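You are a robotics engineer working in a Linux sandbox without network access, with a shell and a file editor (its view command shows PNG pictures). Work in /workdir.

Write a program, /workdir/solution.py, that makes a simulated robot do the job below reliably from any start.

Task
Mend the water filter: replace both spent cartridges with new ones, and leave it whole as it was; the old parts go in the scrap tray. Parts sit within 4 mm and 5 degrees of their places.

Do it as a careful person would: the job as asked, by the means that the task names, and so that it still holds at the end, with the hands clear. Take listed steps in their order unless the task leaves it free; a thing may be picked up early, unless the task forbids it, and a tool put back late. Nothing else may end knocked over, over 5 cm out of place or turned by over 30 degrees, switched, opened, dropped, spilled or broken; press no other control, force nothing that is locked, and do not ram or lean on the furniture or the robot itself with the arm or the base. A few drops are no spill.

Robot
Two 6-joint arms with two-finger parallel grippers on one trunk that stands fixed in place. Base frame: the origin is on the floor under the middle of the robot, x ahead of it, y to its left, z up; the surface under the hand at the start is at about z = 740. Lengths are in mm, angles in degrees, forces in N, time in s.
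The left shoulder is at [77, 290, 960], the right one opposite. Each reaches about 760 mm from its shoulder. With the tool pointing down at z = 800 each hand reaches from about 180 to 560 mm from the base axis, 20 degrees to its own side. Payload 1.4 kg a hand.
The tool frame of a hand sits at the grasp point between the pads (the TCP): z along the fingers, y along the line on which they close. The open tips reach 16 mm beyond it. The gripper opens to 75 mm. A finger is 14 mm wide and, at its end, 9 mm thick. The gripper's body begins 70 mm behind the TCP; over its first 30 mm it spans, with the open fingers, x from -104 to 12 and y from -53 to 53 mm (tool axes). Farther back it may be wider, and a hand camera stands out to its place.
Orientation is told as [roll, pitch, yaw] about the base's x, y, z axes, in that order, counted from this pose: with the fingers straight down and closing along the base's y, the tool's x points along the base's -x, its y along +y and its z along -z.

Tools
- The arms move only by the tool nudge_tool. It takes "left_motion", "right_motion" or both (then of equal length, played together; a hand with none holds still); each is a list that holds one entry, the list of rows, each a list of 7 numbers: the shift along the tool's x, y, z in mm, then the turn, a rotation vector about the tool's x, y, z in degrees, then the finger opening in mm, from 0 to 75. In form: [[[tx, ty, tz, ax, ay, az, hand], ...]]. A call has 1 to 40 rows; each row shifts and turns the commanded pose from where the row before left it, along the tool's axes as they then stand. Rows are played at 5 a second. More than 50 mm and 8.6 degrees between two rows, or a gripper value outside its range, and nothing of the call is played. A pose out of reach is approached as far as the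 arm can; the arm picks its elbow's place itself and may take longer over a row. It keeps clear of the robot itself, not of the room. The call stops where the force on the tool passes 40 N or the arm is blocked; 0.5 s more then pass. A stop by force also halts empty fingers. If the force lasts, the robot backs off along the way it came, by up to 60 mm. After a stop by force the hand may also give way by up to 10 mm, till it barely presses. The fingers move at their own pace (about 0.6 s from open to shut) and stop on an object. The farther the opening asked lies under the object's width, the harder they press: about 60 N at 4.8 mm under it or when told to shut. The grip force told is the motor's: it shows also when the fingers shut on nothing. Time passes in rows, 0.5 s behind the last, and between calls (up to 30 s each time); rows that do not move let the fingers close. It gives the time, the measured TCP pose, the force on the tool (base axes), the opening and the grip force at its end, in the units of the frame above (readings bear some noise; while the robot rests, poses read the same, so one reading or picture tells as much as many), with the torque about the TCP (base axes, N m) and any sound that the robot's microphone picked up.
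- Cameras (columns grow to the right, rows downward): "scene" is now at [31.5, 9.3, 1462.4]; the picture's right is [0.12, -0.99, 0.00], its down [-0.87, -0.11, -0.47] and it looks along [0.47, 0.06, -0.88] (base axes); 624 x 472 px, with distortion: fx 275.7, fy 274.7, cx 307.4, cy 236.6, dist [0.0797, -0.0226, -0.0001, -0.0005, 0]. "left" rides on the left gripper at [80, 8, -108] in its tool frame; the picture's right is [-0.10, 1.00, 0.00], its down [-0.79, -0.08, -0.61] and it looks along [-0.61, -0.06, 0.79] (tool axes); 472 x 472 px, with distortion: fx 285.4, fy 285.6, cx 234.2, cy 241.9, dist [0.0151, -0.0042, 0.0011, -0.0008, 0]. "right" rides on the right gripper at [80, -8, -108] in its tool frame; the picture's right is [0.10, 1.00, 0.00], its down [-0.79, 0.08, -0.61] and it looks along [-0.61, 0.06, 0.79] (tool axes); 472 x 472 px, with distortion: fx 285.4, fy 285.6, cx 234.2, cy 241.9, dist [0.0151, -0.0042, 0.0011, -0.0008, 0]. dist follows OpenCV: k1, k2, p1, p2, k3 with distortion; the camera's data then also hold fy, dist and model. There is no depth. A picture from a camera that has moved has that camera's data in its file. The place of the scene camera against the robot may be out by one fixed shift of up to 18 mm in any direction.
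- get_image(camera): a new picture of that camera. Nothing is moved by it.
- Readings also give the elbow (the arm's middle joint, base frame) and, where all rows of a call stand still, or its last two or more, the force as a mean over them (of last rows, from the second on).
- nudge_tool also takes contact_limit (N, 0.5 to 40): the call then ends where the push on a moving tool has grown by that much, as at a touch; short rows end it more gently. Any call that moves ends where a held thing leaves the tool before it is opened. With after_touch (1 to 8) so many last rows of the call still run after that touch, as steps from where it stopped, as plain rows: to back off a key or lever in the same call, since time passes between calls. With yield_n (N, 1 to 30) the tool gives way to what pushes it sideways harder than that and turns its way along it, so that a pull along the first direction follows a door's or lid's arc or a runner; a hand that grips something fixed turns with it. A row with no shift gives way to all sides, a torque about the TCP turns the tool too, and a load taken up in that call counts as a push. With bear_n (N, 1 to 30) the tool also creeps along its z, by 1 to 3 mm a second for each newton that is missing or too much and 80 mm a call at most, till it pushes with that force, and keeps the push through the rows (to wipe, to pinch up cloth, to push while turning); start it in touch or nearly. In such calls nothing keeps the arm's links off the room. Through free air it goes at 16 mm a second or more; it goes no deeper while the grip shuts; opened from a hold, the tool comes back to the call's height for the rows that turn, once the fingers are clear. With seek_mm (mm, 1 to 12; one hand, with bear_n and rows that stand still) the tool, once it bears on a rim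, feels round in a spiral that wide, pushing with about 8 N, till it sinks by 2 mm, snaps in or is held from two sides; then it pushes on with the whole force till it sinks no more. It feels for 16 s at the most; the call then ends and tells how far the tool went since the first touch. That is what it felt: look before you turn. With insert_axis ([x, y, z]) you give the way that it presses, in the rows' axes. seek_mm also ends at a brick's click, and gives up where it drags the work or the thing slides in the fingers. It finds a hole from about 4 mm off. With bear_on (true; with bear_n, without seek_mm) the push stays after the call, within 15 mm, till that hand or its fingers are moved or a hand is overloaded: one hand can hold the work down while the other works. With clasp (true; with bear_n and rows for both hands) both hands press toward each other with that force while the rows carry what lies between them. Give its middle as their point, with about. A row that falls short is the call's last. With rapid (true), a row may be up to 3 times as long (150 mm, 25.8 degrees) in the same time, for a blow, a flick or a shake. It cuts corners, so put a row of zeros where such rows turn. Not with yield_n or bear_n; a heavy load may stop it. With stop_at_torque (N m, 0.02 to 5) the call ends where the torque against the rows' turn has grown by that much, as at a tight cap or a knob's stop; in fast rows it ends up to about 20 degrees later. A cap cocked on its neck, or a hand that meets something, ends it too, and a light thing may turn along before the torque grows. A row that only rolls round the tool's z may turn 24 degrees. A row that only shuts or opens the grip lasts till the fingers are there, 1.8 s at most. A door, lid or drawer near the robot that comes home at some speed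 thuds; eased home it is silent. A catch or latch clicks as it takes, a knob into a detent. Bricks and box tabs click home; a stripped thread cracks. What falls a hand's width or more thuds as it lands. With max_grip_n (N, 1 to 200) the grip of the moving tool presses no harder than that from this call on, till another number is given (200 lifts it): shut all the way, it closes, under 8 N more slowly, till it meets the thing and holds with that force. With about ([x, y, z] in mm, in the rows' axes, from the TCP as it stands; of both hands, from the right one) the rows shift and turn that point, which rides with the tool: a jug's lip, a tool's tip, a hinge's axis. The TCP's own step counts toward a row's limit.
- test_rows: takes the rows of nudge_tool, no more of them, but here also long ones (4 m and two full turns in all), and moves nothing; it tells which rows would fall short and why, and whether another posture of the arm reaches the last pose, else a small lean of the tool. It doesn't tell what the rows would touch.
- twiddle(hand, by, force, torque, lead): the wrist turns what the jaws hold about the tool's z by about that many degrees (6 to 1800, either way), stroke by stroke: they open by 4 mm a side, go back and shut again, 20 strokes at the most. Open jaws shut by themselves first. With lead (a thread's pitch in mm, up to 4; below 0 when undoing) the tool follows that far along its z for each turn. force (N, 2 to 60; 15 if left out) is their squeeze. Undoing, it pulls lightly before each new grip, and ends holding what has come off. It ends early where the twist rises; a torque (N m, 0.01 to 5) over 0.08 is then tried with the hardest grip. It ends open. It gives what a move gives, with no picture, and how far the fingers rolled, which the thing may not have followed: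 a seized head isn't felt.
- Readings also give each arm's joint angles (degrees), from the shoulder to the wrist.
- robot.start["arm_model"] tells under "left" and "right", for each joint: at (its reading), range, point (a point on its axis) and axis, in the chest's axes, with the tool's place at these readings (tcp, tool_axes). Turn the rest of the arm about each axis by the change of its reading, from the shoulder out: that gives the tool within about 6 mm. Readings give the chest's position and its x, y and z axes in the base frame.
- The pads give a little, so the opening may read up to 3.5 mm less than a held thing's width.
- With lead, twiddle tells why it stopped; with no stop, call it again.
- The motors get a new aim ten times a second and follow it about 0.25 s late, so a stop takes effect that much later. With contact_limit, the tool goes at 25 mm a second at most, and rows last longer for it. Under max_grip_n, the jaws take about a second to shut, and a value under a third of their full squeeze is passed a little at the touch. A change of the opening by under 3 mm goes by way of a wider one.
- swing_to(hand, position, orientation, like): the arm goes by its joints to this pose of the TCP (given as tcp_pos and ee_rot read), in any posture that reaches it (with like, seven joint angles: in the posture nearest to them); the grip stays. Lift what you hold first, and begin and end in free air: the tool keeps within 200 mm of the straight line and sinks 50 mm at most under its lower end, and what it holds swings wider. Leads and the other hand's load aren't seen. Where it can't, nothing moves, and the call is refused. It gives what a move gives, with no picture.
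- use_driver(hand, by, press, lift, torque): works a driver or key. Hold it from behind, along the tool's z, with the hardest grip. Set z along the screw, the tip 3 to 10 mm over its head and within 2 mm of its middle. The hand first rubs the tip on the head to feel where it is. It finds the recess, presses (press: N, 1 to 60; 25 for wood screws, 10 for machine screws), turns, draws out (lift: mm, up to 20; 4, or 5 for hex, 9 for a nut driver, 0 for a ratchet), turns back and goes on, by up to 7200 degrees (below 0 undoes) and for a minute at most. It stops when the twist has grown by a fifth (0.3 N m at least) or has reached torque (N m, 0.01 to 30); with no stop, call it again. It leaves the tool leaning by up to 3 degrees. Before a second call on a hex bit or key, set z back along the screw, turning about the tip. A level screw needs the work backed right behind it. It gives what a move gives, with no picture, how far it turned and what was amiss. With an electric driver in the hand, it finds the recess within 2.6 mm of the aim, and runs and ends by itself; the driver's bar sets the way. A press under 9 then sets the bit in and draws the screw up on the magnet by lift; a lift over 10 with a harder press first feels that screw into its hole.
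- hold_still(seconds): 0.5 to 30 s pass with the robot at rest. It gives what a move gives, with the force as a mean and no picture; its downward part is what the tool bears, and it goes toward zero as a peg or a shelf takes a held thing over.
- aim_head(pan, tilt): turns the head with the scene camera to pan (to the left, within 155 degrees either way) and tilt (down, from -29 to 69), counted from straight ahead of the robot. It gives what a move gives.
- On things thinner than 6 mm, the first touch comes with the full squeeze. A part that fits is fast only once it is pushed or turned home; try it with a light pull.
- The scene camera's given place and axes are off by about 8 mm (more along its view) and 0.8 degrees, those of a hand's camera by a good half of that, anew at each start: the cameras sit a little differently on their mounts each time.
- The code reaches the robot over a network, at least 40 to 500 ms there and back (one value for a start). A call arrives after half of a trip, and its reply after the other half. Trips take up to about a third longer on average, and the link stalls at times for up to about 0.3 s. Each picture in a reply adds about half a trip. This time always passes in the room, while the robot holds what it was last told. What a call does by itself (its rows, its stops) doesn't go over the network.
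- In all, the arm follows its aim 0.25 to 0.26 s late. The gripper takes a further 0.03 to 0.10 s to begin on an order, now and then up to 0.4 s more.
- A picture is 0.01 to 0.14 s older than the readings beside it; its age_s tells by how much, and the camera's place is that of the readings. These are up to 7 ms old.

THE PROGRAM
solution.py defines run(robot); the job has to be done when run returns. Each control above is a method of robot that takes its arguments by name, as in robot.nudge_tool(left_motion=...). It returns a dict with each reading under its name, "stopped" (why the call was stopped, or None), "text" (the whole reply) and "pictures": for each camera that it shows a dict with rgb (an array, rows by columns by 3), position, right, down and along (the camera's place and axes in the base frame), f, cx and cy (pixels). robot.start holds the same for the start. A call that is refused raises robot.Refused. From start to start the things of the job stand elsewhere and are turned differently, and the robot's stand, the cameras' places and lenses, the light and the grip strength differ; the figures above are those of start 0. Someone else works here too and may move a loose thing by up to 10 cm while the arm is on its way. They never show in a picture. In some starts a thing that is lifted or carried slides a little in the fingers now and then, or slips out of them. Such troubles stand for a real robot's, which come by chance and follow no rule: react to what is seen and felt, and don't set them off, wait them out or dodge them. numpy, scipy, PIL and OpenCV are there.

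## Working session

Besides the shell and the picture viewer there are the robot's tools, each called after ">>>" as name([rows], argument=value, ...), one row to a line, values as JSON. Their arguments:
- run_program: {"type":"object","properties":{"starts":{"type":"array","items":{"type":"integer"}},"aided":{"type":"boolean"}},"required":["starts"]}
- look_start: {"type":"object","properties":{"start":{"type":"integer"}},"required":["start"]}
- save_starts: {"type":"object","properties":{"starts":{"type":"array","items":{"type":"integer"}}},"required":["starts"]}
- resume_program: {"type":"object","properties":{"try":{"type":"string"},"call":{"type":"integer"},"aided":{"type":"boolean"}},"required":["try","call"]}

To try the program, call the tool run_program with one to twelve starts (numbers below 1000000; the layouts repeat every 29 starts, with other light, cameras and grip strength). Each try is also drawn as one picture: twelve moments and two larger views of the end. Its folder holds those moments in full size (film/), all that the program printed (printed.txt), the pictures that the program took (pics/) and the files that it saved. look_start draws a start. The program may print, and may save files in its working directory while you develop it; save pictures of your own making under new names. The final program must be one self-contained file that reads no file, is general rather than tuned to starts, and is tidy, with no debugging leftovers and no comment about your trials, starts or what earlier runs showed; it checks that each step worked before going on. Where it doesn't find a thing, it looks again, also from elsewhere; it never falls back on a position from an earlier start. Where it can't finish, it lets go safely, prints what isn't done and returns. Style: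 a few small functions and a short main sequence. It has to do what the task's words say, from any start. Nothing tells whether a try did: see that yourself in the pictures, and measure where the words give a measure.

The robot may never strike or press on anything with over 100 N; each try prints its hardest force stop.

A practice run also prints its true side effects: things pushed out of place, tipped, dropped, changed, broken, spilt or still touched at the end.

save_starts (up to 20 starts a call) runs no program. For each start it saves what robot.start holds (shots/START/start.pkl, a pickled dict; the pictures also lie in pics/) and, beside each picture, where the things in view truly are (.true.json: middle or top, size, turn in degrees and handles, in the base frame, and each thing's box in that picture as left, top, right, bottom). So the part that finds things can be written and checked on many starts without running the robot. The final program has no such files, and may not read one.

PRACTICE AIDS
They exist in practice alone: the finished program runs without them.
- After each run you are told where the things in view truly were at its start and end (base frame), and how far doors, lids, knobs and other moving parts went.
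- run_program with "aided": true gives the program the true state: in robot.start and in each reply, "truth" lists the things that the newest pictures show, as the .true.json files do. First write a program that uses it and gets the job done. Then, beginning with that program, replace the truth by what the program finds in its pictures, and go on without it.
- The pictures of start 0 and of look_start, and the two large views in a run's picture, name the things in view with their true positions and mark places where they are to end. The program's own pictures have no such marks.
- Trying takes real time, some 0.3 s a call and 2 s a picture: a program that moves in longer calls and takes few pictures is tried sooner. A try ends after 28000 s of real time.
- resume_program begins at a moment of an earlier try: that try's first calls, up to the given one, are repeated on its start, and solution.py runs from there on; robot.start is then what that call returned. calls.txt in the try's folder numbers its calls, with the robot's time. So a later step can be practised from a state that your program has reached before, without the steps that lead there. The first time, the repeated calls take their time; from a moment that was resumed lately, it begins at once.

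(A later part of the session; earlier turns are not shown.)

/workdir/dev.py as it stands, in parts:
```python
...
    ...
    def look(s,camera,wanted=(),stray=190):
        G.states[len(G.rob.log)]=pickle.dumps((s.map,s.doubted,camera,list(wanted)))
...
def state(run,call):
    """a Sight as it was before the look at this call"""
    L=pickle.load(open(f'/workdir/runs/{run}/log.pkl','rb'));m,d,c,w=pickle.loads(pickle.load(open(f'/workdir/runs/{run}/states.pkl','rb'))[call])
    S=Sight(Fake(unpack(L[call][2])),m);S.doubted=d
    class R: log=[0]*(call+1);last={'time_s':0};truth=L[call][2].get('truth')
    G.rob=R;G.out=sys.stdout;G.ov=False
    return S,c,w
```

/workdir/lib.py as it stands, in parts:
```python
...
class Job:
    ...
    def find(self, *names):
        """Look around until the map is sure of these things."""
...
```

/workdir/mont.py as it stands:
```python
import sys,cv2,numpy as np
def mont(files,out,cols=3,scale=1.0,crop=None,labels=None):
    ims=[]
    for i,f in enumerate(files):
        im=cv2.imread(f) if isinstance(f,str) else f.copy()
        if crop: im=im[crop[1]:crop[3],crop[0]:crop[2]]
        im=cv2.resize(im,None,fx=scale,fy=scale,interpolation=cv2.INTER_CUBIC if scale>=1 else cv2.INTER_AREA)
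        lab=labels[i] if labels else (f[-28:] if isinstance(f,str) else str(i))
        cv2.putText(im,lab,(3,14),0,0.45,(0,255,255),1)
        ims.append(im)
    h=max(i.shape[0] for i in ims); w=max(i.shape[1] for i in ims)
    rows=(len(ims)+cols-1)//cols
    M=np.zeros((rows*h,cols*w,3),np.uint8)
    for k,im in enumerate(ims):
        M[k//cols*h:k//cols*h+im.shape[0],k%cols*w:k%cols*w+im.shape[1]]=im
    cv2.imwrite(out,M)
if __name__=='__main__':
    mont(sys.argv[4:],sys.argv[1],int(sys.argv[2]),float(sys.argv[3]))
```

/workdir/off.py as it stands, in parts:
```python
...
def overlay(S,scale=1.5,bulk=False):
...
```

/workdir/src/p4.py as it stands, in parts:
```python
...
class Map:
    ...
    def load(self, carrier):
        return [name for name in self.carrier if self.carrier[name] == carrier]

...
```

```bash
cd /workdir && cat src/p8.py src/p9.py
```

```text
# ---------------------------------------------------------------- handling
# A grip is a tool pose counted from the thing; passing is the cost of handing it on from there.
# A goal is a pose of the thing counted from its support; it comes down onto it from the height rise.

Grip = namedtuple("Grip", "cost pose width passing")
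Goal = namedtuple("Goal", "cost support pose rise")
SPINS = np.array([turn(z=angle) for angle in range(0, 360, 15)])
STANDING = shift(z=100.5)


def grips(name):
    """The ways to hold a thing, and the turns about its axis that leave it the same."""
    if name == "hood":
        return [Grip(cost + abs(tilt - 25) / 30, tool_at((0, 0, 135), heading, tilt) @ shift(z=-7), width, np.inf)
                for heading, width, cost in ((90, 59, 0), (-90, 59, 0), (0, 13, 0.5), (180, 13, 0.5))
                for tilt in (10, 20, 30, 40, 50, 60)], SPINS[:1]
    high = [Grip(abs(tilt - 35) / 30, tool_at((0, 0, -14), 0, tilt) @ shift(x=2), 43, 12) for tilt in (15, 25, 35, 45, 55, 70)]
    low = [Grip(1.5, tool_at((0, 0, -50), 0, sign * tilt) @ shift(2, 0, -4), 43, 6)
           for tilt in (50, 65, 80, 95, 110, 125) for sign in (1, -1)]
    return high + low, SPINS


def foot_of(name):
    return np.array([0, 0, kind_of(name).bulk[-1][:, 2].min()])


def opening_for(width):
    return min(width + 19, 75)


def delivery(room, grip, width, goals):
    """The cost of the best goal for a thing held with this grip, and its index."""
    places = {support: room.map.place(support) for support in {goal.support for goal in goals}}
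    paths = backed([places[goal.support] @ goal.pose @ grip for goal in goals], 0, 70, 0)
    paths[:, 2, 2, 3] += goals[0].rise
    return room.best([goal.cost for goal in goals], paths, opening_for(width) - 6)


class Job:
    """Finds things, picks them up and puts them down."""

    def __init__(self, robot):
        self.robot, self.map = robot, Map(robot.start)
        self.sight = Sight(robot, self.map)
        self.arms = {side: Arm(robot, self.map, side) for side in SIDES}
        self.whim, self.width, self.eyes = 0.0, 0, []

    def room(self, side, without=None):
        return Room(self.map, side, without, [REST[OTHER[side]]])

    def face(self, side, point, aside=0, others=None):
        """Aim a hand's camera at a point, with the other arm at these poses or else at rest; gives whether it could."""
        heading = bearing(point - shoulder(side)) + aside
        views = list(itertools.product((0, 12, 25, 40, 55), (170, 220, 280, 340), (-40, -20, 0, 20, 40)))
        poses = [tool_at(point, heading + swing, tilt) @ shift(z=-back) for tilt, back, swing in views]
        costs = np.abs(np.array(views) - (40 if others else 25, 0, 0)) @ (1 / 30, 1 / 100, 1 / 20)
        index = Room(self.map, side, None, others or [REST[OTHER[side]]]).best(costs, backed(poses, 0, -30), 75)[1]
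        if index is not None:
            if not others:
                self.arms[OTHER[side]].rest()
            self.arms[side].travel(poses[index])
        return index is not None

    def nearest_free(self, point):
        return min(SIDES, key=lambda side: (bool(self.map.load(side)), norm(point - shoulder(side))))

    def outlooks(self, names):
        """Bring a camera to one viewpoint after the other, and name it."""
        points = [self.map.place(name)[:3, 3] for name in names if name in self.map.carrier]
        for point in points:
            if self.face(self.nearest_free(point), point):
                yield self.nearest_free(point)
        for arm in self.arms.values():
            arm.rest()
        yield "scene"
        points += [np.array([x, y, TABLE + 40]) for y in (220, 20, -200, -450) for x in (360, 560)]
        for aside, point in itertools.product((0, 35, -35), points):
            if self.face(self.nearest_free(point), point, aside):
                yield self.nearest_free(point)

    def find(self, *names):
        """Look around until the map is sure of these things."""
        def missing():
            return [name for name in names if name not in self.map.carrier or name in self.sight.doubted]

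        outlooks = self.outlooks(missing())
        for stray in itertools.count(190, 30):
            if not missing():
                return
            camera = next(outlooks, None)
            if not camera:
                raise Trouble("not found: " + ", ".join(missing()))
            self.sight.look(camera, missing(), stray)

    def watch(self, name):
        """Look with the cameras that are on the work; gives whether a thing was seen."""
        return any([name in self.sight.look(camera, [name]) for camera in self.eyes])

    def home_in(self, arm, aim, stages, name):
        """Go through the poses aim(stage), looking after each one that a thing is where it was taken to be."""
        watched = "filter" if self.map.carrier.get(name) == "filter" else name
        for stage in stages:
            pose = aim(stage)
            arm.move(pose)
            arm.settle(pose, max(1.2, stage / 20))
            if not self.watch(watched) and watched and stage == stages[0]:
                self.sight.doubted.add(watched)
            miss = to_six(inv(pose) @ aim(stage))
            if watched in self.sight.doubted or norm(miss[:3]) > 10 + stage / 8 or norm(miss[3:]) > 10:
                raise Trouble(f"{watched} is not where it was")

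    def grasp(self, arm, name, grip, spin):
        """Close a hand on a thing."""
        def aim(back):
            return self.map.place(name) @ spin @ grip.pose @ shift(z=-back)

        arm.jaws(opening_for(grip.width))
        arm.travel(aim(80))
        self.eyes = [arm.side]
        self.home_in(arm, aim, (80, 35), name)
        arm.move(aim(0), 10)
        arm.settle(aim(0), 1.2)
        arm.jaws(0)
        if abs(self.map.width[arm.side] - grip.width) > 4:
            arm.jaws(opening_for(grip.width))
            self.sight.doubted.add(name)
            raise Trouble(f"the hand did not get hold of {name}")
        self.map.take(name, arm.side, grip.pose)
        self.width = grip.width

    def onward(self, side, name, goals):
        """What it costs a hand to bring a thing to its goals, for each grip."""
        room = self.room(side, name)
        return np.array([grip.cost + delivery(room, grip.pose, grip.width, goals)[0] for grip in grips(name)[0]])

    def over_filter(self, name):
        return norm((self.map.place(name) - self.map.place("filter"))[:2, 3]) < 70

    def pick(self, name, goals):
        """Take a thing with the hand and grip that suit both where it is and where it is to go."""
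        self.find(name)
        rise = 135 if name == "hood" and self.over_filter(name) else 55
        (holds, spins), options = grips(name), []
        onward = {side: self.onward(side, name, goals) for side in SIDES}
        for side in SIDES:
            room = self.room(side, name)
            for grip, direct in zip(holds, onward[side]):
                paths = backed(self.map.place(name) @ spins @ grip.pose, 0, 40, 80, 0)
                paths[:, 3, 2, 3] += rise
                cost, index = room.best(CHANCE.random(len(spins)) * self.whim, paths, opening_for(grip.width))
                cost += min(direct, grip.passing + onward[OTHER[side]].min()) + CHANCE.random() * self.whim
                options.append((cost, side, grip, index))
        cost, side, grip, index = min(options, key=lambda option: option[0])
        if cost == np.inf:
            raise Trouble(f"no hand can take {name}")
        self.arms[OTHER[side]].rest()
        self.grasp(self.arms[side], name, grip, spins[index])
        self.lift(self.arms[side], rise)

    def lift(self, arm, rise):
        """Lift what a hand has just taken straight up; a cartridge in its socket needs a pull."""
        start = arm.pose()
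        self.touch()
        for height in (25, rise):
            arm.move(shift(z=height) @ start, 8)
        if arm.pose()[2, 3] - start[2, 3] < rise - 20:
            raise Trouble(f"{arm.held()} does not come up")

    def meeting(self, giver, taker, name, goals):
        """The best pose for a giving hand, with the grip and spin for the taking one."""
        (holds, spins), held = grips(name), self.map.pose(name)
        ours = [solid for pose in backed(np.eye(4), 0, 35) for solid in hand_bulk(pose, opening_for(43))]
        pairs = [(cost + crowding(gap(ours, hand_bulk(held @ spin @ grip.pose, opening_for(43)))), grip, spin)
                 for grip, cost in zip(holds, self.onward(taker, name, goals)) if cost < np.inf for spin in spins]
        pairs = [pair for pair in pairs if pair[0] < np.inf]
        poses = np.array([tool_at((x, y, z), heading * SIDES[giver], tilt) @ turn(z=roll)
                          for x, y, z, heading, tilt, roll in itertools.product(
                              (340, 420), (-80, 0, 80), (990, 1050), range(-90, 1, 30), range(10, 91, 20), range(-120, 121, 30))])
        paths = backed(poses[:, None] @ np.array([held @ spin @ grip.pose for _, grip, spin in pairs]).reshape(-1, 4, 4), 0, 40, 80)
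        room, own = self.room(giver), backed(poses, 0, 80)
        costs = np.array([pair[0] for pair in pairs]) + CHANCE.random(paths.shape[:2]) * self.whim
        ranks = room.strain(own).max(1) + (costs + self.room(taker).strain(paths).max(2)).min(1, initial=np.inf)
        best = np.inf, None
        for k in np.argsort(ranks)[:80]:
            if ranks[k] < best[0] - 0.5:
                first = room.best(0, own[k:k + 1], 75, self.arms[giver].load())[0]
                cost, index = Room(self.map, taker, name, [poses[k]]).best(costs[k] + first, paths[k], opening_for(43))
                best = (cost, (poses[k], *pairs[index][1:])) if cost < best[0] else best
        if best[0] == np.inf:
            raise Trouble(f"{name} cannot be passed to the other hand")
        return best[1]

    def hand_over(self, name, goals):
        """Pass a cartridge to the other hand, in the air over the table."""
        giver = self.arms[self.map.carrier[name]]
        taker = self.arms[OTHER[giver.side]]
        pose, grip, spin = self.meeting(giver.side, taker.side, name, goals)
        taker.rest()
        giver.travel(pose)
        self.sight.look(giver.side)
        self.grasp(taker, name, grip, spin)
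        giver.jaws(opening_for(43))
        giver.move(giver.pose() @ shift(z=-80))

    def bring(self, name, goals, stages):
        """Bring a thing down over the best of its goals, through these heights; gives the arm and its aim by height."""
        if not goals:
            raise Trouble(f"there is no place for {name}")
        if self.map.carrier.get(name) not in SIDES:
            self.pick(name, goals)
        for passes_left in (2, 1, 0):
            arm = self.arms[self.map.carrier[name]]
            self.sight.look(arm.side)
            index = delivery(self.room(arm.side), inv(self.map.pose(name)), self.width, goals)[1]
            if index is not None:
                goal = goals[index]
                break
            if not passes_left or name == "hood":
                raise Trouble(f"{name} cannot be brought to its place")
            self.hand_over(name, goals)

        def aim(height):
            return shift(z=height) @ self.map.place(goal.support) @ goal.pose @ inv(self.map.pose(name))

        self.arms[OTHER[arm.side]].rest()
        arm.travel(aim(goal.rise))
        self.eyes, point = [arm.side], apply(shift(z=-20) @ aim(0) @ self.map.pose(name), foot_of(name) + (0, 0, 70))
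        if goal.support and self.face(OTHER[arm.side], point, 0, [aim(goal.rise), aim(0), aim(0) @ shift(z=-70)]):
            self.eyes.append(OTHER[arm.side])
        self.home_in(arm, aim, (goal.rise, *stages), goal.support)
        return arm, aim

    def touch(self):
        """Allow for the filter or the tray being nudged by a thing in a hand."""
        held = self.map.bulk(self.map.load("left") + self.map.load("right"))
        for name in ("filter", "tray"):
            if held and gap(self.map.bulk([name]), held) < 15:
                self.map.loosen(name, NUDGED)

    def release(self, arm):
        """Open a hand, draw it back and look at what it let go of."""
        name = arm.held()
        self.touch()
        self.map.let_go(name)
        arm.jaws(opening_for(self.width) - 6)
        arm.move(arm.pose() @ shift(z=-70))
        if not self.watch(name):
            self.sight.doubted.add(name)
        self.find(name)

    def set_down(self, name, goals):
        arm, aim = self.bring(name, goals, [15])
        if abs(arm.press(aim, -3, [3])) > 7:
            self.sight.bare[norm((GRID - self.map.place(name)[:3, 3])[:, :2], axis=1) < 40] = False
            raise Trouble(f"{name} does not come to rest where it should")
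        self.release(arm)

    def lose(self, name):
        """Take it that a thing which has slipped out of a hand is somewhere under it."""
        fall = np.vstack(self.map.bulk([name]))[:, 2].min() - TABLE - HOOD_SEAT[2, 3] * self.over_filter(name)
        self.map.set(name, np.full(6, 6), shift(z=-fall) @ self.map.place(name))
        self.sight.doubted.add(name)

    def recover(self):
        """After a trouble: note what has slipped away and get the hands clear."""
        self.touch()
        for arm in self.arms.values():
            if arm.opening == 0:
                arm.jaws(0)
            if arm.held() and abs(self.map.width[arm.side] - self.width) > 4:
                self.lose(arm.held())
            if not arm.held() and arm.opening == 0:
                arm.jaws(opening_for(self.width))
            arm.back_off()



# ----------------------------------------------------------------- the job

SEARCH = [(0, 0), (-3, 0), (3, 0), (0, -3), (0, 3), (-6, 0), (6, 0)]


def survey(job):
    """Find everything, and let each hand learn its errors by looking at the filter."""
    checked = {side: job.sight.check_camera(side) for side in SIDES}
    for arm in job.arms.values():
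        arm.rest()
    job.sight.look("scene", ["tray", "filter", "leaflet", "holder"] + FRESH)
    job.find("filter")
    for side, aside in itertools.product(SIDES, (-25, 25)):
        if job.face(side, apply(job.map.place("filter"), (0, 0, 60)), aside):
            checked[side] = checked[side] or job.sight.check_camera(side)
            job.sight.look(side, ["filter", "leaflet", "holder", "tray"] + FRESH)
    job.arms["right"].rest()
    job.sight.look("right", ["tray"])
    job.find("tray", "leaflet", *FRESH)


def free_spots(job, name):
    """Goals on the bare table, well away from everything else."""
    others = job.map.bulk(set(job.map.carrier) - {name})
    radius, stances = (75, SPINS[14:23:2]) if name == "hood" else (25, STANDING @ SPINS[::2])
    goals = []
    edge = max(job.map.place(other)[1, 3] for other in ("filter", "holder") if other in job.map.carrier)
    for point in GRID[np.all(GRID[:, :2] % 40 == 0, axis=1) & (GRID[:, 1] < edge)]:
        if job.sight.bare[norm(GRID - point, axis=1) < radius + 20].mean() > 0.95:
            room = gap([lathe((radius, 0), (radius, 140), count=12) + point], others)
            cost = 100 / max(room, 1) + norm(point - job.map.place("filter")[:3, 3]) / 400
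            goals += [Goal(cost, None, shift(*point) @ stance, 55) for stance in stances if room > 20]
    return sorted(goals, key=lambda goal: goal.cost)[:int(9000 / radius)]


def tray_spots(job, name):
    """Goals in the tray: a cartridge rests on its low edge and leans so that it lies down in a free lane, or it stands."""
    others = [apply(inv(job.map.place("tray")), solid) for solid in job.map.bulk(set(job.map.carrier) - {name})]

    def room(pose):
        return gap([apply(pose, solid) for solid in kind_of(name).bulk], others)

    goals = []
    for angle, back, lane in ((90, 35, 38), (-90, 35, 38), (0, 27, 50), (180, 27, 50)):
        for side, slant in itertools.product((-1, 0, 1), (50, 62, 75)):
            foot = turn(z=angle) @ shift(-back, side * lane, 4.5)
            pose, lying = (foot @ turn(y=tip) @ shift(-21.6, 0, 84) for tip in (slant, 90))
            squeeze = max(0, 2 - room(pose), -room(lying))
            cost = (75 - slant) / 40 + 2 * (side == 0) + 0.5 * (back < 30) + squeeze / 3
            goals += [Goal(cost, "tray", pose @ spin, 55) for spin in SPINS[::12] if squeeze < 9]
    spots = [shift(x, y, 4.5) @ STANDING for x in (-37, 0, 37) for y in (-52, 0, 52)]
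    return goals + [Goal(5, "tray", spot @ spin, 55) for spot in spots if room(spot) > 3 for spin in SPINS[::2]]


def offset(job, name, seat):
    """How far a part is from a seat on the filter: aside and up in mm, and in degrees."""
    miss = inv(job.map.place("filter") @ seat) @ job.map.place(name)
    spun = abs((bearing(miss[:3, 0]) + 90) % 180 - 90) if name == "hood" else 0
    return norm(miss[:2, 3]), abs(miss[2, 3]), max(lean(miss), spun)


def mount(job, name, seats):
    """Note that a part now sits on the filter, if the pictures bear that out."""
    seat = min(seats, key=lambda seat: offset(job, name, seat))
    if np.greater(offset(job, name, seat), (7, 4.5, 5)).any():
        raise Trouble(f"{name} does not sit right")
    job.map.set(name, np.zeros(6), job.map.place("filter") @ seat, "filter")


def take_off_hood(job):
    job.set_down("hood", free_spots(job, "hood"))


def scrap(job, name):
    def in_tray():
        x, y, z = apply(inv(job.map.place("tray")) @ job.map.place(name), (0, 0, -46))
        return not job.map.carrier[name] and abs(x) < 55 and abs(y) < 70 and z < 65

    job.find("tray", name)
    if not in_tray():
        job.set_down(name, tray_spots(job, name))
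    if not in_tray():
        raise Trouble(f"{name} is not in the tray")


def press_home(job, arm, aim):
    """Press a cartridge in; gives whether it clicked. One that sinks in with no click needs a new grip."""
    if arm.press(aim, 8, (5, 9, 13, 17, 21, 25)) < 7 and "snap" not in arm.heard:
        job.release(arm)
        raise Trouble("the cartridge did not click")
    return "snap" in arm.heard


def lower_home(job, arm, aim):
    """Lower the hood over the plinth; gives whether it went all the way down."""
    return arm.press(aim, -5, [4]) < 5


def seat(job, name, seats, goals, stages, lower):
    """Bring a part onto the filter; where it lands beside its seat, try a little aside."""
    arm, aim = job.bring(name, goals, stages)
    for along, across in SEARCH:
        aside = shift(*apply(turn(z=bearing(arm.pose()[:3, 2])), (along, across, 0)))
        arm.move(aside @ aim(stages[-1]))
        arm.settle(aside @ aim(stages[-1]), 0.8, apply(job.map.pose(name), foot_of(name)))
        if lower(job, arm, lambda height: aside @ aim(height)):
            job.release(arm)
            return mount(job, name, seats)
        job.touch()
        arm.move(aside @ aim(stages[-1] + 8))
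        job.watch("filter")
    raise Trouble(f"{name} does not go into its place")


def install(job, name):
    job.find("filter")
    empty = [socket for socket in SOCKETS if all(offset(job, part, socket)[0] > 10 for part in job.map.load("filter"))]
    goals = [Goal(rank, "filter", socket @ spin, 55) for rank, socket in enumerate(empty) for spin in SPINS]
    seat(job, name, empty, goals, [35, 22], press_home)


def put_on_hood(job):
    job.find("filter")
    seat(job, "hood", [HOOD_SEAT], [Goal(0, "filter", HOOD_SEAT, 135)], [100, 50, 20], lower_home)


def persist(job, step, *names, tries=6):
    """Do a step, and again after a trouble; gives the last trouble if it never worked."""
    for count in range(tries):
        job.whim = 0.6 * count
        try:
            if count:
                job.recover()
            return step(job, *names)
        except (Trouble, job.robot.Refused) as trouble:
            reason = str(trouble)
    return reason


def let_go(job):
    """Set down whatever is still in a hand, and take the hands clear."""
    job.recover()
    for arm in job.arms.values():
        if arm.held():
            job.set_down(arm.held(), free_spots(job, arm.held()))
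    for arm in job.arms.values():
        arm.rest()


def check_tray(job):
    for name in SPENT:
        scrap(job, name)


def run(robot):
    job = Job(robot)
    steps = [(survey,), (take_off_hood,), *((scrap, name) for name in SPENT), *((install, name) for name in FRESH),
             (put_on_hood,), (check_tray,)]
    while steps:
        trouble = persist(job, *steps[0])
        if trouble:
            print(f"Gave up: {trouble}. Not done:", ", ".join(" ".join([step.__name__, *names]) for step, *names in steps))
            break
        steps.pop(0)
    trouble = persist(job, let_go)
    if trouble:
        print(f"The hands are not clear: {trouble}.")
```

```bash
cd /workdir && cat dev.py dev_solution.py ed.py tr.sh b.sh; cat sim.py
```

```text
"""development wrapper: logs calls, traces steps, saves overlays"""
from off import *
import os,traceback
def pack(r):
    r=dict(r)
    if r.get('pictures'): r['pictures']={c:{**p,'rgb':cv2.imencode('.png',p['rgb'])[1]} for c,p in r['pictures'].items()}
    return r
def unpack(r):
    r=dict(r)
    if r.get('pictures'): r['pictures']={c:{**p,'rgb':cv2.imdecode(p['rgb'],1)} for c,p in r['pictures'].items()}
    return r
class Rec:
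    def __init__(s,robot): s.r=robot;s.start=robot.start;s.Refused=robot.Refused;s.log=[('start',{},pack(robot.start))];s.last=robot.start;s.truth=None
    def __getattr__(s,n):
        def f(**k):
            if len(s.log)>G.limit: raise RuntimeError('call limit')
            try: r=getattr(s.r,n)(**k)
            except s.Refused as e: say('!! REFUSED',e);s.log.append((n,k,{'refused':str(e)}));raise
            s.log.append((n,k,pack(r)))
            if n!='get_image':
                s.last=r
                if r['stopped'] or r.get('heard') or 'reach' in r['text'] or 'short' in r['text']: say('!!',r['stopped'],r.get('heard'),r['text'][:300].split('time_s')[0].replace('\n',' ') if not r.get('heard') or r['stopped'] else '')
            if 'truth' in r: s.truth=r['truth']
            return r
        return f
    def save(s): pickle.dump(s.log,open('log.pkl','wb'));pickle.dump(G.states,open('states.pkl','wb'))
class G: states={};limit=450;rob=None;out=None;depth=0;ov=True;job=None
def say(*a):
    print('%3d %4.0f %s'%(len(G.rob.log)-1,G.rob.last['time_s'],' '*G.depth),*a,file=G.out,flush=True)
def ps(p): return '(%.0f,%.0f,%.0f t%.0f h%.0f)'%(*p[:3,3],180-lean(p),bearing(p[:3,2]))
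def wrap(owner,name,before=None,after=None):
    f=getattr(owner,name)
    def g(*a,**k):
        if before: say(name,before(*a,**k))
        G.depth+=bool(before)
        try: r=f(*a,**k)
        except Trouble as t:
            if before and not getattr(t,'said',0): say('TROUBLE',t);t.said=1
            raise
        finally: G.depth-=bool(before)
        if after: say('='+name,after(r,*a,**k))
        return r
    g.__name__=name;setattr(owner,name,g)
def force(a): return 'F%s w%.1f'%(np.round(G.rob.last[a.side+'_wrist_force']).astype(int),a.map.width[a.side])
def miss(a,p): return '%s miss %s %s'%(a.side[0],a.pose()[:3,3]-p[:3,3],to_six(inv(p)@a.pose())[3:])+' '+force(a)
def looked(r,s,camera,wanted=(),stray=0):
    m=s.map;n=len(G.rob.log)-1
    if G.ov: cv2.imwrite('ov/%03d.jpg'%n,overlay(s,1),[1,88])
    d=[]
    for k in m.carrier:
        if k in r and m.carrier[k]!='filter':
            P=m.place(k);e=P[:3,3]-G.before[k][:3,3] if k in G.before else None
            d.append(k[:2]+k[-1]+('NEW(%.0f,%.0f,%.0f l%.0f)'%(*P[:3,3],lean(P)) if e is None else '(%.0f,%.0f,%.0f|%.0f)'%(*e,norm(to_six(inv(P)@G.before[k])[3:5])) if norm(e)>1.5 else '')+('[in hand %s l%.0f]'%(inv(m.pose(k))[:3,3],lean(P)) if m.carrier[k] else ''))
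    t=''
    if G.rob.truth:
        E=errors(m,G.rob.truth);c=E['filter'][0]*(1,1,0) if 'filter' in E else 0
        t=' ERR '+fmt({k:(e-c,a) for k,(e,a) in E.items() if k in r and (norm(e-c)>4 or abs(a)>2.5)})
    return camera+' '+' '.join(d)+(' DOUBT %s'%s.doubted if s.doubted else '')+t
def install():
    f=Sight.look
    def look(s,camera,wanted=(),stray=190):
        G.states[len(G.rob.log)]=pickle.dumps((s.map,s.doubted,camera,list(wanted)))
        G.before={k:s.map.place(k) for k in s.map.carrier};return f(s,camera,wanted,stray)
    Sight.look=look
    wrap(Sight,'look',None,looked);wrap(Sight,'check_camera',None,lambda r,s,side:'%s %s %s'%(side,r,s.map.mean[s.map.slot[side+' camera']]))
    for n in 'survey take_off_hood scrap install put_on_hood let_go'.split(): wrap(lib,n,lambda job,*a:(setattr(G,'job',job),' '.join(a))[1])
    wrap(lib,'mount',lambda job,name,seats:'%s %s'%(name,[np.round(offset(job,name,s),1) for s in seats]))
    for n in 'pick hand_over'.split(): wrap(Job,n,lambda s,name,*a:name)
    wrap(Job,'grasp',lambda s,arm,name,grip,spin:'%s %s %s grip %s'%(arm.side,name,ps(s.map.place(name)@spin@grip.pose),ps(grip.pose)))
    wrap(Job,'release',lambda s,arm:'%s at %s lean %.0f'%(arm.held(),s.map.place(arm.held())[:3,3],lean(s.map.place(arm.held()))))
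    wrap(Job,'recover',lambda s:'')
    wrap(Arm,'travel',None,lambda r,a,p:ps(p)+' '+miss(a,p));wrap(Arm,'move',None,lambda r,a,p,*k,**kk:ps(p)+' '+miss(a,p))
    wrap(Arm,'settle',None,lambda r,a,p,*k,**kk:miss(a,p));wrap(Arm,'jaws',None,lambda r,a,o:'%s %s'%(o,force(a)))
    wrap(Arm,'push',None,lambda r,a,f,*k:'%s z%.1f %s'%(f,a.pose()[2,3],force(a)))
install()
def main(robot,out=None,ov=True):
    G.rob=Rec(robot);G.out=out or open('trace.txt','w');G.ov=ov;os.makedirs('ov',exist_ok=True);t=time.process_time()
    try: lib.run(G.rob)
    except Exception: traceback.print_exc(file=G.out);traceback.print_exc(limit=-3)
    finally:
        if not out: G.rob.save();print(*[' '.join(l.split()[:1]+l.split()[3:])[:60]+';' for l in open('trace.txt') if 'TROUBLE' in l][:12])
        print('calls',len(G.rob.log),'t',G.rob.last['time_s'],'cpu %.0f'%(time.process_time()-t))
class Replay:
    class Refused(Exception): pass
    class End(BaseException): pass
    def __init__(s,run,stop=None):
        s.L=pickle.load(open(f'/workdir/runs/{run}/log.pkl','rb'))[:stop and stop+1];s.start=unpack(s.L[0][2]);s.k=0
    def __getattr__(s,n):
        def f(**k):
            s.k+=1
            if s.k>=len(s.L): raise s.End()
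            m,kk,r=s.L[s.k]
            if m!=n or set(kk)!=set(k) or n=='get_image' and kk!=k: print('DIVERGED at',s.k,n,m);raise s.End()
            if 'refused' in r: raise s.Refused(r['refused'])
            return unpack(r)
        return f
def replay(run,stop=None,quiet=True):
    os.chdir('/tmp')
    try: main(Replay(run,stop),open('/tmp/trace.txt','w') if quiet else sys.stdout,False)
    except Replay.End: pass
    os.chdir('/workdir');return G.job

def state(run,call):
    """a Sight as it was before the look at this call"""
    L=pickle.load(open(f'/workdir/runs/{run}/log.pkl','rb'));m,d,c,w=pickle.loads(pickle.load(open(f'/workdir/runs/{run}/states.pkl','rb'))[call])
    S=Sight(Fake(unpack(L[call][2])),m);S.doubted=d
    class R: log=[0]*(call+1);last={'time_s':0};truth=L[call][2].get('truth')
    G.rob=R;G.out=sys.stdout;G.ov=False
    return S,c,w
import sys;sys.path.insert(0,'/workdir')
import dev
def run(robot): dev.main(robot)
def sub(f,a,b,n=1):
    f='/workdir/src/'+f+'.py' if '.' not in f else f
    s=open(f).read();assert s.count(a)>=1,('missing',a);assert n==0 or s.count(a)==n,('count',s.count(a),a);open(f,'w').write(s.replace(a,b))
def cut(f,a,b,new):
    f='/workdir/src/'+f+'.py' if '.' not in f else f
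    s=open(f).read();i=s.index(a);j=s.index(b,i+1) if b else len(s);open(f,'w').write(s[:i]+new+s[j:])
# tr.sh run from to : trace lines by call number
awk -v a=$2 -v b=$3 '$1>=a && $1<=b' runs/$1/trace.txt | sed -E 's/ +/ /g; s/\[ /[/g' | cut -c1-${4:-190}
export OMP_NUM_THREADS=1
i=0; for r in "$@"; do i=$((i+1)); if [ $((i%2)) = 1 ]; then A="$A $r"; else B="$B $r"; fi; done
python3 bench.py $A > /tmp/a 2>&1 & python3 bench.py $B > /tmp/b 2>&1; wait; cat /tmp/a /tmp/b
"""kinematic test of the planner on true layouts"""
from off import *
import os
def true_poses(i):
    T=lay.things(i);g=lambda n:[t for t in T if t['name']==n];P={}
    h=g('filter hood')[0];P['filter']=shift(*h['centre'][:2],740)@turn(z=h['yaw'])
    t=g('scrap tray');P['tray']=shift(*t[0]['centre'][:2],740)@turn(z=t[0]['yaw'])
    old=pickle.load(open(f'v/poses{i}.pkl','rb')) if os.path.exists(f'v/poses{i}.pkl') else {}
    fix=P['filter']@inv(old['filter']) if old else None
    for n,k in(('leaflet','filter leaflet'),('holder','cartridge holder')):
        t=g(k)
        if t: P[n]=shift(*t[0]['centre'][:2],740)@turn(z=t[0]['yaw'])
        elif n in old: P[n]=fix@old[n]
        elif n=='leaflet': P[n]=shift(h['centre'][0]+215,h['centre'][1],740)@turn(z=-90)
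    for k,t in enumerate(g('fresh cartridge')):
        p=shift(*t['centre'])@shift(z=46)
        if t['tilt']>5:
            o=min((old[n] for n in FRESH),key=lambda o:norm(apply(o,(0,0,-46))-t['centre']));p=o.copy();p[:3,3]+=t['centre']-apply(o,(0,0,-46))
        P[FRESH[k]]=p
    return P
class SimRobot:
    class Refused(Exception): pass
    def __init__(s,start): s.start=start
class SimSight(Sight):
    def check_camera(s,side): return True
    def look(s,camera,wanted=(),stray=0):
        if camera!="scene" and len(s.job.eyes)==2 and camera==s.job.eyes[1] and not s.job.notes[-1].startswith("eye") and s.map.load(s.job.eyes[0]): p=s.map.place(camera);s.job.notes.append("eye t%.0f h%.0f"%(180-lean(p),bearing(p[:3,2])))
        m=s.map;s.job.looks+=1
        if not m.carrier:
            for n,p in s.P.items(): m.set(n,np.zeros(6),p)
            for n,p in MOUNTED.items(): m.set(n,np.zeros(6),m.place('filter')@p,'filter')
            f=s.P['filter'][:3,3];t=s.P['tray'][:3,3]
            s.bare=(GRID[:,0]>f[0]-120)&(GRID[:,0]<f[0]+300)&(GRID[:,1]<f[1]+380)&(GRID[:,1]>t[1]-350)
        return list(m.carrier)
class SimArm(Arm):
    def follow(s,goals,fine=1):
        s.job.rows+=len(goals)+3;s.job.calls+=1
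        for q in goals:
            if np.minimum(q-LOWEST,HIGHEST-q).min()<-3: print('   OUT OF RANGE',s.side,q);break
        s.map.joints[s.side]=goals[-1];return np.zeros(6)
    def push(s,f): s.heard='snap';s.move(shift(z=-8*(f>4.5))@s.pose())
    def jaws(s,o):
        s.opening=o;s.job.rows+=4
        s.map.width[s.side]=o if o else s.job.nextw
def patch(job,V):
    og=job.grasp
    def grasp(arm,name,grip,spin):
        job.nextw=grip.width;p=job.map.place(name)@spin@grip.pose
        job.notes.append('%s:%s%s t%.0f h%.0f'%(name[:2],arm.side[0],'LOW' if grip.pose[2,3]<-30 and name!='hood' else 'w%d'%grip.width if name=='hood' else '',180-lean(p),bearing(p[:3,2])))
        og(arm,name,grip,spin)
    job.grasp=grasp
    orl=job.release
    def release(arm):
        p=arm.pose();job.notes.append('->(%.0f,%.0f) t%.0f h%.0f l%.0f|'%(*p[:2,3],180-lean(p),bearing(p[:3,2]),lean(job.map.place(arm.held()))))
        n=arm.held();P=job.map.place(n)
        if n=='hood' : P[2,3]=770 if P[2,3]>750 else 740
        elif n in FRESH: P[2,3]-=2
        else: P[2,3]+=4
        job.map.set(n,np.zeros(6),P,arm.side)
        orl(arm)
    job.release=release
_route=Room.route
def route(s,goal,opening,load):
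    t=time.time()
    try: r=_route(s,goal,opening,load)
    except Trouble:
        p=s.map.place(s.side);print('   route fail',s.side,p[:3,3],'gap %.1f'%s.gap(p,opening,load),s.map.joints[s.side],'->',goal[:3,3],'gap %.1f'%s.gap(goal,opening,load),s.map.reading(s.side,goal));raise
    if VERB: print('   route',s.side,len(r),'%.1fs'%(time.time()-t),goal[:3,3],s.map.reading(s.side,goal))
    return r
Room.route=route
VERB='-v' in sys.argv
def persist(job,step,*names):
    try: step(job,*names)
    except Trouble as t: print('   FAIL',step.__name__,names,t);return str(t)
lib.persist=persist
def main(i,V=False):
    st=pickle.load(open(f'shots/{i}/start.pkl','rb'));lib.Sight,lib.Arm=SimSight,SimArm
    J=lib.Job;holder=[]
    def make(robot):
        job=J(robot);job.sight.P=true_poses(i);job.sight.job=job;job.rows=job.calls=job.looks=0;job.notes=[]
        for a in job.arms.values(): a.job=job
        patch(job,V);holder.append(job);return job
    lib.Job=make;t=time.time()
    lib.print=lambda *a:0
    try: lib.run(SimRobot(st))
    finally: lib.Job=J
    job=holder[0];print(i,'%.0fs rows %d looks %d'%(time.time()-t,job.rows,job.looks),' '.join(job.notes),flush=True)
    return job
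if __name__=='__main__':
    for i in [int(a) for a in sys.argv[1:] if a!='-v']: main(i)
```

```bash
cd /workdir && for r in 7 8 23; do echo == $r; grep -n -B3 -A3 '!! ' runs/019_start$r/trace.txt | grep -v "snap\|pop\|blocked" | sed -E 's/ +/ /g' | grep -B2 -A2 body | cut -c1-420 | head -12; done; cat off.py r3.py | head -120
```

```text
== 7
== 8
== 23
"""offline helpers"""
import sys;sys.path.insert(0,'/workdir')
from lib import *
import lib,pickle,lay,time
from mont import mont
np.set_printoptions(precision=1,suppress=True,linewidth=200)
class Fake:
    def __init__(s,start): s.start=start;s.pics=dict(start['pictures'])
    def get_image(s,camera): return {'pictures':s.pics}
_pic=Sight.picture
def picture(s,camera):
    s.view=_pic(s,camera);return s.view
Sight.picture=picture
_vi=View.__init__
def vi(s,camera,p): _vi(s,camera,p);s.rgb=p['rgb']
View.__init__=vi
def draw(view,im,pose,looks,others,scale):
    sp,n,col,so=outline(view,pose,layered(view,pose,looks,others,view.hidden))
    if not len(sp): return
    px=view.project(apply(pose,sp));off,w=edges(view,px,n,col,2)
    for q,o,ww in zip(px,off,w): cv2.circle(im,tuple(((q+.5)*scale*16-8).astype(int)),14,(0,255,0) if ww>.3 and abs(o)<1 else (0,0,255),-1,cv2.LINE_AA,4)
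def overlay(S,scale=1.5,bulk=False):
    view=S.view;m=S.map
    im=view.rgb[...,::-1].copy();cs=cv2.findContours(view.hidden,cv2.RETR_LIST,cv2.CHAIN_APPROX_NONE)[0];cv2.drawContours(im,cs,-1,(255,0,255),1)
    im=cv2.resize(im,None,fx=scale,fy=scale,interpolation=cv2.INTER_CUBIC);eye=inv(m.eye(view))
    for n in m.carrier:
        if m.carrier[n]!='filter': draw(view,im,eye@m.place(n),S.looks(n),S.others(view,n),scale)
        if bulk:
            for b in kind_of(n).bulk:
                p=apply(eye@m.place(n),b)
                if p[:,2].min()>15: cv2.polylines(im,[cv2.convexHull((view.project(p)*scale).astype(np.int32))],True,(255,255,0),1)
    return im
TN={'tray':'scrap tray','filter':'water filter','leaflet':'filter leaflet','holder':'cartridge holder','hood':'filter hood','fresh':'fresh cartridge','spent':'spent cartridge'}
MID={'tray':(0,0,15),'filter':(20.8,-4.3,88),'leaflet':(0,0,133),'holder':(0,0,11),'hood':(0,0,69.5),'fresh':(0,0,-46),'spent':(0,0,-46)}
def errors(m,T):
    out={}
    for n in m.carrier:
        k=n.split()[0];c=apply(m.place(n),MID[k]);ts=[t for t in T if t['name']==TN[k]]
        if ts: t=min(ts,key=lambda t:norm(c-t['centre']));out[n]=(c-t['centre'],lean(m.place(n))-(t.get('tilt')or 0) if k in('fresh','spent') else (bearing(m.place(n)[:3,0])-t['yaw']+90)%180-90)
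    return out
def fmt(E): return ' '.join('%s(%.0f,%.0f,%.0f|%.0f)'%(n.replace(' ',''),*e,a) for n,(e,a) in E.items())
from dev import *
import lib
def spy(run,call,names=None):
    S,c,w=state(run,call);print('==',run,call,c,w)
    of=lib.fit;ol=Map.learn;ofo=Sight.follow;os_=Sight.search;cur=[0,0]
    def fit(view,guess,looks,others,doubt,reach):
        f=of(view,guess,looks,others,doubt,reach)
        if cur[1]: cur[1].append((quality(f,looks),f,in_view(view,f.pose,looks,others),promise(view,f.pose,telling(view,f.pose,looks,others,view.hidden),2)))
        elif f.shown.sum(): print('  follow',cur[0],'reach %.1f q %.2f'%(reach,quality(f,looks)),f.agreed.astype(int),f.shown,'inview',in_view(view,f.pose,looks,others),'step',to_six(inv(guess)@f.pose))
        return f
    def learn(m,*a,**k):
        r=ol(m,*a,**k);print('    learn',r,'%.0f'%m.surprise);return r
    def follow(s,v,n): cur[:]=n,0;return ofo(s,v,n)
    def search(s,v,n):
        cur[:]=n,[(0,None,0,0)];r=os_(s,v,n);e=s.map.eye(v)
        print('  search',n,r,['q%.2f iv%d p%.2f r%d %s'%(q,iv,p,s.has_room(n,e@f.pose),(e@f.pose)[:3,3].round()) for q,f,iv,p in sorted(cur[1],key=lambda x:-x[0])[:3] if f]);return r
    lib.fit,Map.learn,Sight.follow,Sight.search=fit,learn,follow,search
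    try: S.look(c,w)
    finally: lib.fit,Map.learn,Sight.follow,Sight.search=of,ol,ofo,os_
    return S
if __name__=='__main__':
    for k in sys.argv[2:]: spy(sys.argv[1],int(k))
```

```bash
cd /workdir && cat > /tmp/q.py <<'E'
from dev import *
import glob
# all stops by body; and the range of (J2,J3) that was reached without stop
for run in sorted(glob.glob('runs/01[5-9]_start*')):
    try: L=pickle.load(open(run+'/log.pkl','rb'))
    except Exception: continue
    n=0
    for k,(m,kw,r) in enumerate(L):
        if r.get('stopped') and 'body' in r['text'] or 'refused' in r:
            n+=1
            if n>3: continue
            side=[s for s in SIDES if s+'_motion' in kw][0]
            print(run[5:],k,side,np.array(r[side+'_joint angles']),np.array(r[side+'_tcp_pos']),np.array(r[side+'_elbow']),r['text'].split('\n')[0][:150] if n==1 else '')
E
PYTHONPATH=. python3 /tmp/q.py
```

```text
Traceback (most recent call last):
  File "/tmp/q.py", line 1, in <module>
    from dev import *
  File "/workdir/dev.py", line 2, in <module>
    from off import *
  File "/workdir/off.py", line 3, in <module>
    from lib import *
  File "/workdir/lib.py", line 11, in <module>
    import cv2
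ModuleNotFoundError: No module named 'cv2'
```

```bash
cd /workdir && echo $PYTHONPATH; cp /tmp/q.py q.py; python3 q.py
```

```text
(no output)
```

```bash
cd /workdir && grep -h '!!' runs/019_start{7,8,23}/trace.txt | grep -v "snap\|pop" | sed -E 's/ +/ /g' | cut -c1-330 | head -8; grep -c body runs/019_start7/trace.txt; ls runs/019_start7
```

```text
209 465 !! None None 
214 478 !! None None 
219 492 !! None None 
224 505 !! None None 
229 518 !! None None 
234 532 !! None None 
239 535 !! None None 
244 548 !! None None 
0
calls.txt
film
film.png
log.pkl
ov
pics
printed.txt
solution.py
states.pkl
trace.txt
```

```bash
cd /workdir && cat > q.py <<'E'
from dev import *
import glob
for run in sorted(glob.glob('runs/01[5-9]_start*')):
    try: L=pickle.load(open(run+'/log.pkl','rb'))
    except Exception: continue
    n=0
    for k,(m,kw,r) in enumerate(L):
        if m!='start' and ('body' in r.get('text','') or 'refused' in r):
            n+=1
            if n>2: continue
            side=[s for s in SIDES if s+'_motion' in kw][0]
            t=r['text'];i=t.find('body')
            print(run[5:],k,side,np.array(r[side+'_joint angles']),np.array(r[side+'_tcp_pos']),np.array(r[side+'_elbow']),repr(t[max(0,i-200):i+150]) if n==1 else '')
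E
python3 q.py
```

```text
016_start0 159 right [ 96.5  19.7   0.   89.8  86.  153.4 -27. ] [ 184.4    3.4 1068.1] [  50.3 -190.5 1211.7] "joint angles: [96.5, 19.7, 0.0, 89.8, 86.0, 153.4, -27.0]\nright_elbow: [50.3, -190.5, 1211.7]\nright hand out of reach, approached as far as the arm can: row 30 (row 30: the arm would meet the robot's body; short by 24.0 mm and 7.0 degrees)\nright joints allow a turn about the tool's z of: [50.0, 0.0]\nchest position: [-0.1, -0.1, 960.0]\nchest axes: ["
016_start0 165 right [ 96.6  19.9   0.   90.3  86.  154.  -27.3] [ 184.3    3.3 1067.3] [  45.  -191.5 1207.7] 
019_start23 301 left [ 21.1 -64.9   0.  135.3  56.9  86.2  -2.2] [ 202.2  235.5 1030.7] [-143.4  374.3 1071.2] "_joint angles: [21.1, -64.9, 0.0, 135.3, 56.9, 86.2, -2.2]\nleft_elbow: [-143.4, 374.3, 1071.2]\nleft hand out of reach, approached as far as the arm can: row 13 (row 13: the arm would meet the robot's body; short by 6.0 mm and 2.0 degrees)\nright_tcp_pos: [432.1, 92.7, 1056.9]\nright_ee_rot: [5.5, -51.1, -4.2]\nright_wrist_force: [-1.1, -3.4, -4.3]\nrig"
019_start23 306 left [ 21.9 -64.1   0.  135.6  55.4  85.9  -1.9] [ 205.9  230.1 1031. ] [-140.8  381.7 1074.4] 
019_start7 209 left [ 36.7 -63.4   0.  136.7  53.3  94.7   1.5] [ 201.9  209.8 1027.7] [-110.6  427.8 1078.7] "t_joint angles: [36.7, -63.4, 0.0, 136.7, 53.3, 94.7, 1.5]\nleft_elbow: [-110.6, 427.8, 1078.7]\nleft hand out of reach, approached as far as the arm can: row 16 (row 16: the arm would meet the robot's body; short by 8.0 mm and 3.0 degrees)\nright_tcp_pos: [416.0, 27.7, 1045.8]\nright_ee_rot: [-3.4, -49.3, -4.9]\nright_wrist_force: [-1.1, -3.2, -3.8]\nri"
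019_start7 214 left [ 34.2 -62.9   0.  136.6  52.9  93.7   1.3] [ 205.8  212.6 1028. ] [-119.3  418.7 1078. ] 
019_start8 239 left [ 23.  -67.3   0.  135.5  57.2  92.5   3.6] [ 201.7  244.7 1034. ] [-144.5  385.7 1062.7] "t_joint angles: [23.0, -67.3, 0.0, 135.5, 57.2, 92.5, 3.6]\nleft_elbow: [-144.5, 385.7, 1062.7]\nleft hand out of reach, approached as far as the arm can: row 13 (row 13: the arm would meet the robot's body; short by 3.0 mm and 1.0 degrees)\nright_tcp_pos: [443.0, 115.7, 1045.7]\nright_ee_rot: [4.7, -61.1, -12.7]\nright_wrist_force: [4.8, 9.1, 2.5]\nrigh"
019_start8 244 left [ 24.8 -67.2   0.  136.   55.7  92.5   4. ] [ 203.6  238.2 1034.8] [-144.2  395.2 1064.8] 
```

```bash
cd /workdir && cat bench.py t3.py; sh tr.sh 019_start1 0 30 220
```

```text
"""replays the looks of a recorded run through the present perception"""
from dev import *
def bench(run,hook=None,stop=10**6,out=None):
    L=pickle.load(open(f'runs/{run}/log.pkl','rb'));ST={k:pickle.loads(v) for k,v in pickle.load(open(f'runs/{run}/states.pkl','rb')).items()}
    st=unpack(L[0][2]);rob=Fake(st);m=Map(st);S=Sight(rob,m);opening={h:75 for h in SIDES};rows=[]
    class R: log=[0];last={'time_s':0};truth=None
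    G.rob=R;G.out=out or open('/tmp/bench_%s.txt'%run,'w');G.ov=False
    for k,(n,kw,r) in enumerate(L[:stop+1]):
        if k==0 or 'refused' in r: continue
        R.log=[0]*(k+1);nxt=next((ST[j][0] for j in sorted(ST) if j>k),None)
        if n=='nudge_tool':
            side=list(kw)[0].split('_')[0];o=kw[side+'_motion'][0][0][6]
            if o>0 and opening[side]==0:
                for t in m.load(side): m.let_go(t)
            m.note(r)
            if o==0 and opening[side]>0 and nxt:
                for t in nxt.load(side): m.take(t,side,inv(nxt.pose(t)))
            if r.get('heard'): m.loosen('filter',NUDGED)
            opening[side]=o
        elif n=='get_image':
            rob.pics=unpack(r)['pictures'];R.truth=r.get('truth')
            if k not in ST: S.check_camera(kw['camera']);continue
            old,_,c,w=ST[k]
            for t in old.carrier:
                if old.carrier[t]=='filter' and m.carrier.get(t,'filter')!='filter': m.set(t,np.zeros(6),m.place('filter')@old.pose(t),'filter')
            if hook: hook(k,S,c,w)
            seen=S.look(c,w)
            if R.truth and 'filter' in m.carrier: rows.append((k,c,seen,dict(m.carrier),errors(m,R.truth),set(S.doubted)))
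            if hook: hook(-k,S,c,w)
    return rows
def report(run,rows):
    out=[]
    for k,c,seen,car,E,d in rows:
        for t in car:
            if car[t]==c and t in E and 'filter' in E:
                e=E[t][0]-E['filter'][0]*(1,1,0)
                out.append('%d%s%s(%.0f,%.0f,%.0f|%.0f)'%(k,t[0],'' if t in seen else '?',*e,E[t][1])+('f%.0f'%E['filter'][1] if abs(E['filter'][1])>1.5 else ''))
    print(run,' '.join(out),'| doubts',sum(len(r[5]) for r in rows),'of',len(rows))
if __name__=='__main__':
    for run in sys.argv[1:]:
        t=time.time();report(run,bench(run));print('  %.0fs'%(time.time()-t),flush=True)
from off import *
V='-v' in sys.argv
for i in [int(a) for a in sys.argv[1:] if a!='-v']:
    L=pickle.load(open(f'runs/014_start{i}/log.pkl','rb'));st=L[0][2];rob=Fake(st);m=Map(st);S=Sight(rob,m);T=lay.things(i);t0=time.time()
    ok=[S.check_camera(h) for h in SIDES];W=[n for n in THINGS if n not in MOUNTED]
    S.look('scene',W);ims=[]
    sh=lambda s:''.join(n[0]+n[-1]+' ' for n in s if n not in MOUNTED)
    out=[sh(m.carrier)]
    for n,k,r in L[1:]:
        if n!='get_image': m.note(r);continue
        rob.pics=r['pictures'];c=k['camera'];seen=S.look(c,[w for w in W if w not in m.carrier]);out.append(sh(seen)+'?'*len(S.doubted));ims.append(overlay(S,1))
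        if V: E=errors(m,T);print(c,seen,S.doubted,fmt({n:E[n] for n in E if n not in MOUNTED}))
    E=errors(m,T);print(i,ok,'|'.join(out),'%.0fs'%(time.time()-t0));print('   ',fmt({n:E[n] for n in E if n not in MOUNTED}),flush=True)
    pickle.dump({n:m.place(n) for n in m.carrier},open(f'v/poses{i}.pkl','wb'))
    mont(ims,f'v/s{i}.png',5,.8)
 0 0 survey 
 1 0 =check_camera left True [0.8 -5.7 1.2 0. 0.2 0.2]
 2 0 =check_camera right True [2.7 3.2 2.6 -0.3 0.1 0.3]
 3 6 =travel (250,420,1040 t10 h30) l miss [-3.5 -0.9 -1.5] [-0.5 0.5 0.1] F[-3 -3 -4] w75.0
 4 11 =travel (250,-420,1040 t10 h-30) r miss [0.5 -1.1 0.7] [0.6 -0.2 -0. ] F[1 1 1] w75.0
 5 11 =look scene tryNEW(475,-206,740 l0) firNEW(485,32,740 l0) letNEW(705,15,740 l0) horNEW(515,237,740 l0) fr1NEW(413,276,840 l0) ERR 
 6 26 =travel (446,92,954 t25 h-57) l miss [-3.9 -2.6 -1.2] [0.1 0.4 -0.1] F[-1 0 0] w75.0
 7 26 =look left try(5,-31,-0|0) fir(18,11,0|0) ERR tray(-11,-45,-0|-1)
 8 37 =travel (431,49,954 t25 h-5) l miss [-1.5 1. 0.1] [0.2 0.4 0.1] F[-3 3 -2] w75.0
 9 37 =look left fir(-0,2,0|0) hor(12,45,-0|0) DOUBT {'leaflet'} ERR holder(6,0,-0|-1)
 10 43 =travel (250,420,1040 t10 h30) l miss [-0. -1.1 0.3] [0.1 -0.1 0. ] F[-1 -2 -1] w75.0
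 11 48 =travel (433,29,954 t25 h13) r miss [-1.2 0.8 2.3] [-0.4 0.2 -0.3] F[3 2 1] w75.0
 12 48 =look right DOUBT {'holder', 'filter', 'leaflet'} ERR 
 13 55 =travel (470,-19,954 t25 h63) r miss [-0.4 0.4 0.7] [0.4 -0. 0.2] F[-2 0 -1] w75.0
 14 55 =look right DOUBT {'holder', 'filter', 'leaflet'} ERR 
 15 67 =travel (250,-420,1040 t10 h-30) r miss [-0.6 2.5 0.9] [-0.2 -0. -0.4] F[0 2 0] w75.0
 16 67 =look right DOUBT {'holder', 'filter', 'leaflet'} ERR 
 17 73 =travel (583,-72,909 t40 h24) r miss [-2.9 -0.8 0.7] [-0.2 0.3 0.8] F[-4 -2 0] w75.0
 18 73 =look right fr2NEW(643,195,763 l93) DOUBT {'holder', 'filter', 'leaflet'} ERR fresh2(36,73,4|3)
 19 82 =travel (250,-420,1040 t10 h-30) r miss [-1.5 -1.5 0.3] [0.6 0. -1.1] F[0 1 0] w75.0
 20 82 =look scene try fir(-10,-42,-0|0) let(-1,-2,-0|0) fr1 DOUBT {'holder'} ERR spent2(16,71,-1|0) fresh1(5,0,-0|0)
 20 82 take_off_hood 
 20 82 pick hood
 20 82 grasp right hood (487,4,909 t50 h-14) grip (-0,-5,139 t50 h90)
 21 88 =jaws 75 F[1 1 2] w75.0
 22 93 =travel (428,19,961 t50 h-14) r miss [-3.2 1.6 -1.5] [-0.4 0.6 -0.5] F[-1 -2 0] w75.0
 23 95 =move (428,19,961 t50 h-14) r miss [-2.5 0.8 -1.2] [-0.1 0.4 -0.5] F[-1 -2 0] w75.0
 23 95 =settle r miss [-2.5 0.8 -1.2] [-0.1 0.4 -0.5] F[-1 -2 0] w75.0
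 24 95 =look right DOUBT {'holder', 'filter', 'fresh 2'} ERR 
 24 95 TROUBLE filter is not where it was
 24 95 recover 
 24 95 take_off_hood 
 24 95 pick hood
 24 95 grasp right hood (487,4,909 t50 h-14) grip (-0,-5,139 t50 h90)
 25 103 =jaws 75 F[-1 -1 0] w75.0
 26 104 =travel (428,19,961 t50 h-14) r miss [-2.1 0.7 -0.9] [-0.1 0.4 -0.4] F[0 0 0] w75.0
 27 106 =move (428,19,961 t50 h-14) r miss [-0.9 2.6 -0.2] [-0.5 0.1 0.1] F[0 0 -1] w75.0
 27 106 =settle r miss [-0.9 2.6 -0.2] [-0.5 0.1 0.1] F[0 0 -1] w75.0
 28 106 =look right DOUBT {'holder', 'filter', 'fresh 2'} ERR 
 28 106 TROUBLE filter is not where it was
 28 106 recover 
 28 106 take_off_hood 
 28 106 pick hood
 28 106 grasp right hood (487,4,909 t50 h-14) grip (-0,-5,139 t50 h90)
 29 114 =jaws 75 F[0 -1 -1] w75.0
 30 116 =travel (428,19,961 t50 h-14) r miss [-1.1 1.2 -0.3] [-0.1 0.1 -0.1] F[-1 -2 0] w75.0
```

```bash
cd /workdir && cat > q.py <<'E'
from dev import *
ims=[]
for k in (69,70,114):
    S,c,w=state('019_start22',k);S.look(c,w);ims.append(overlay(S,1.4))
mont(ims,'v/a.png',3,1)
E
python3 q.py
```

```text
 69    0  =look right sp1(1,-0,-2|1)[in hand [ -1.9  -0.3 -12.9] l50] let ERR 
 70    0  =look left sp1[in hand [ -1.8  -0.3 -13. ] l49] ERR 
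114    0  =look left sp2(1,1,-0|1)[in hand [ -1.8  -0.2 -13.9] l51] hod let ERR hood(3,-7,2|2)
```

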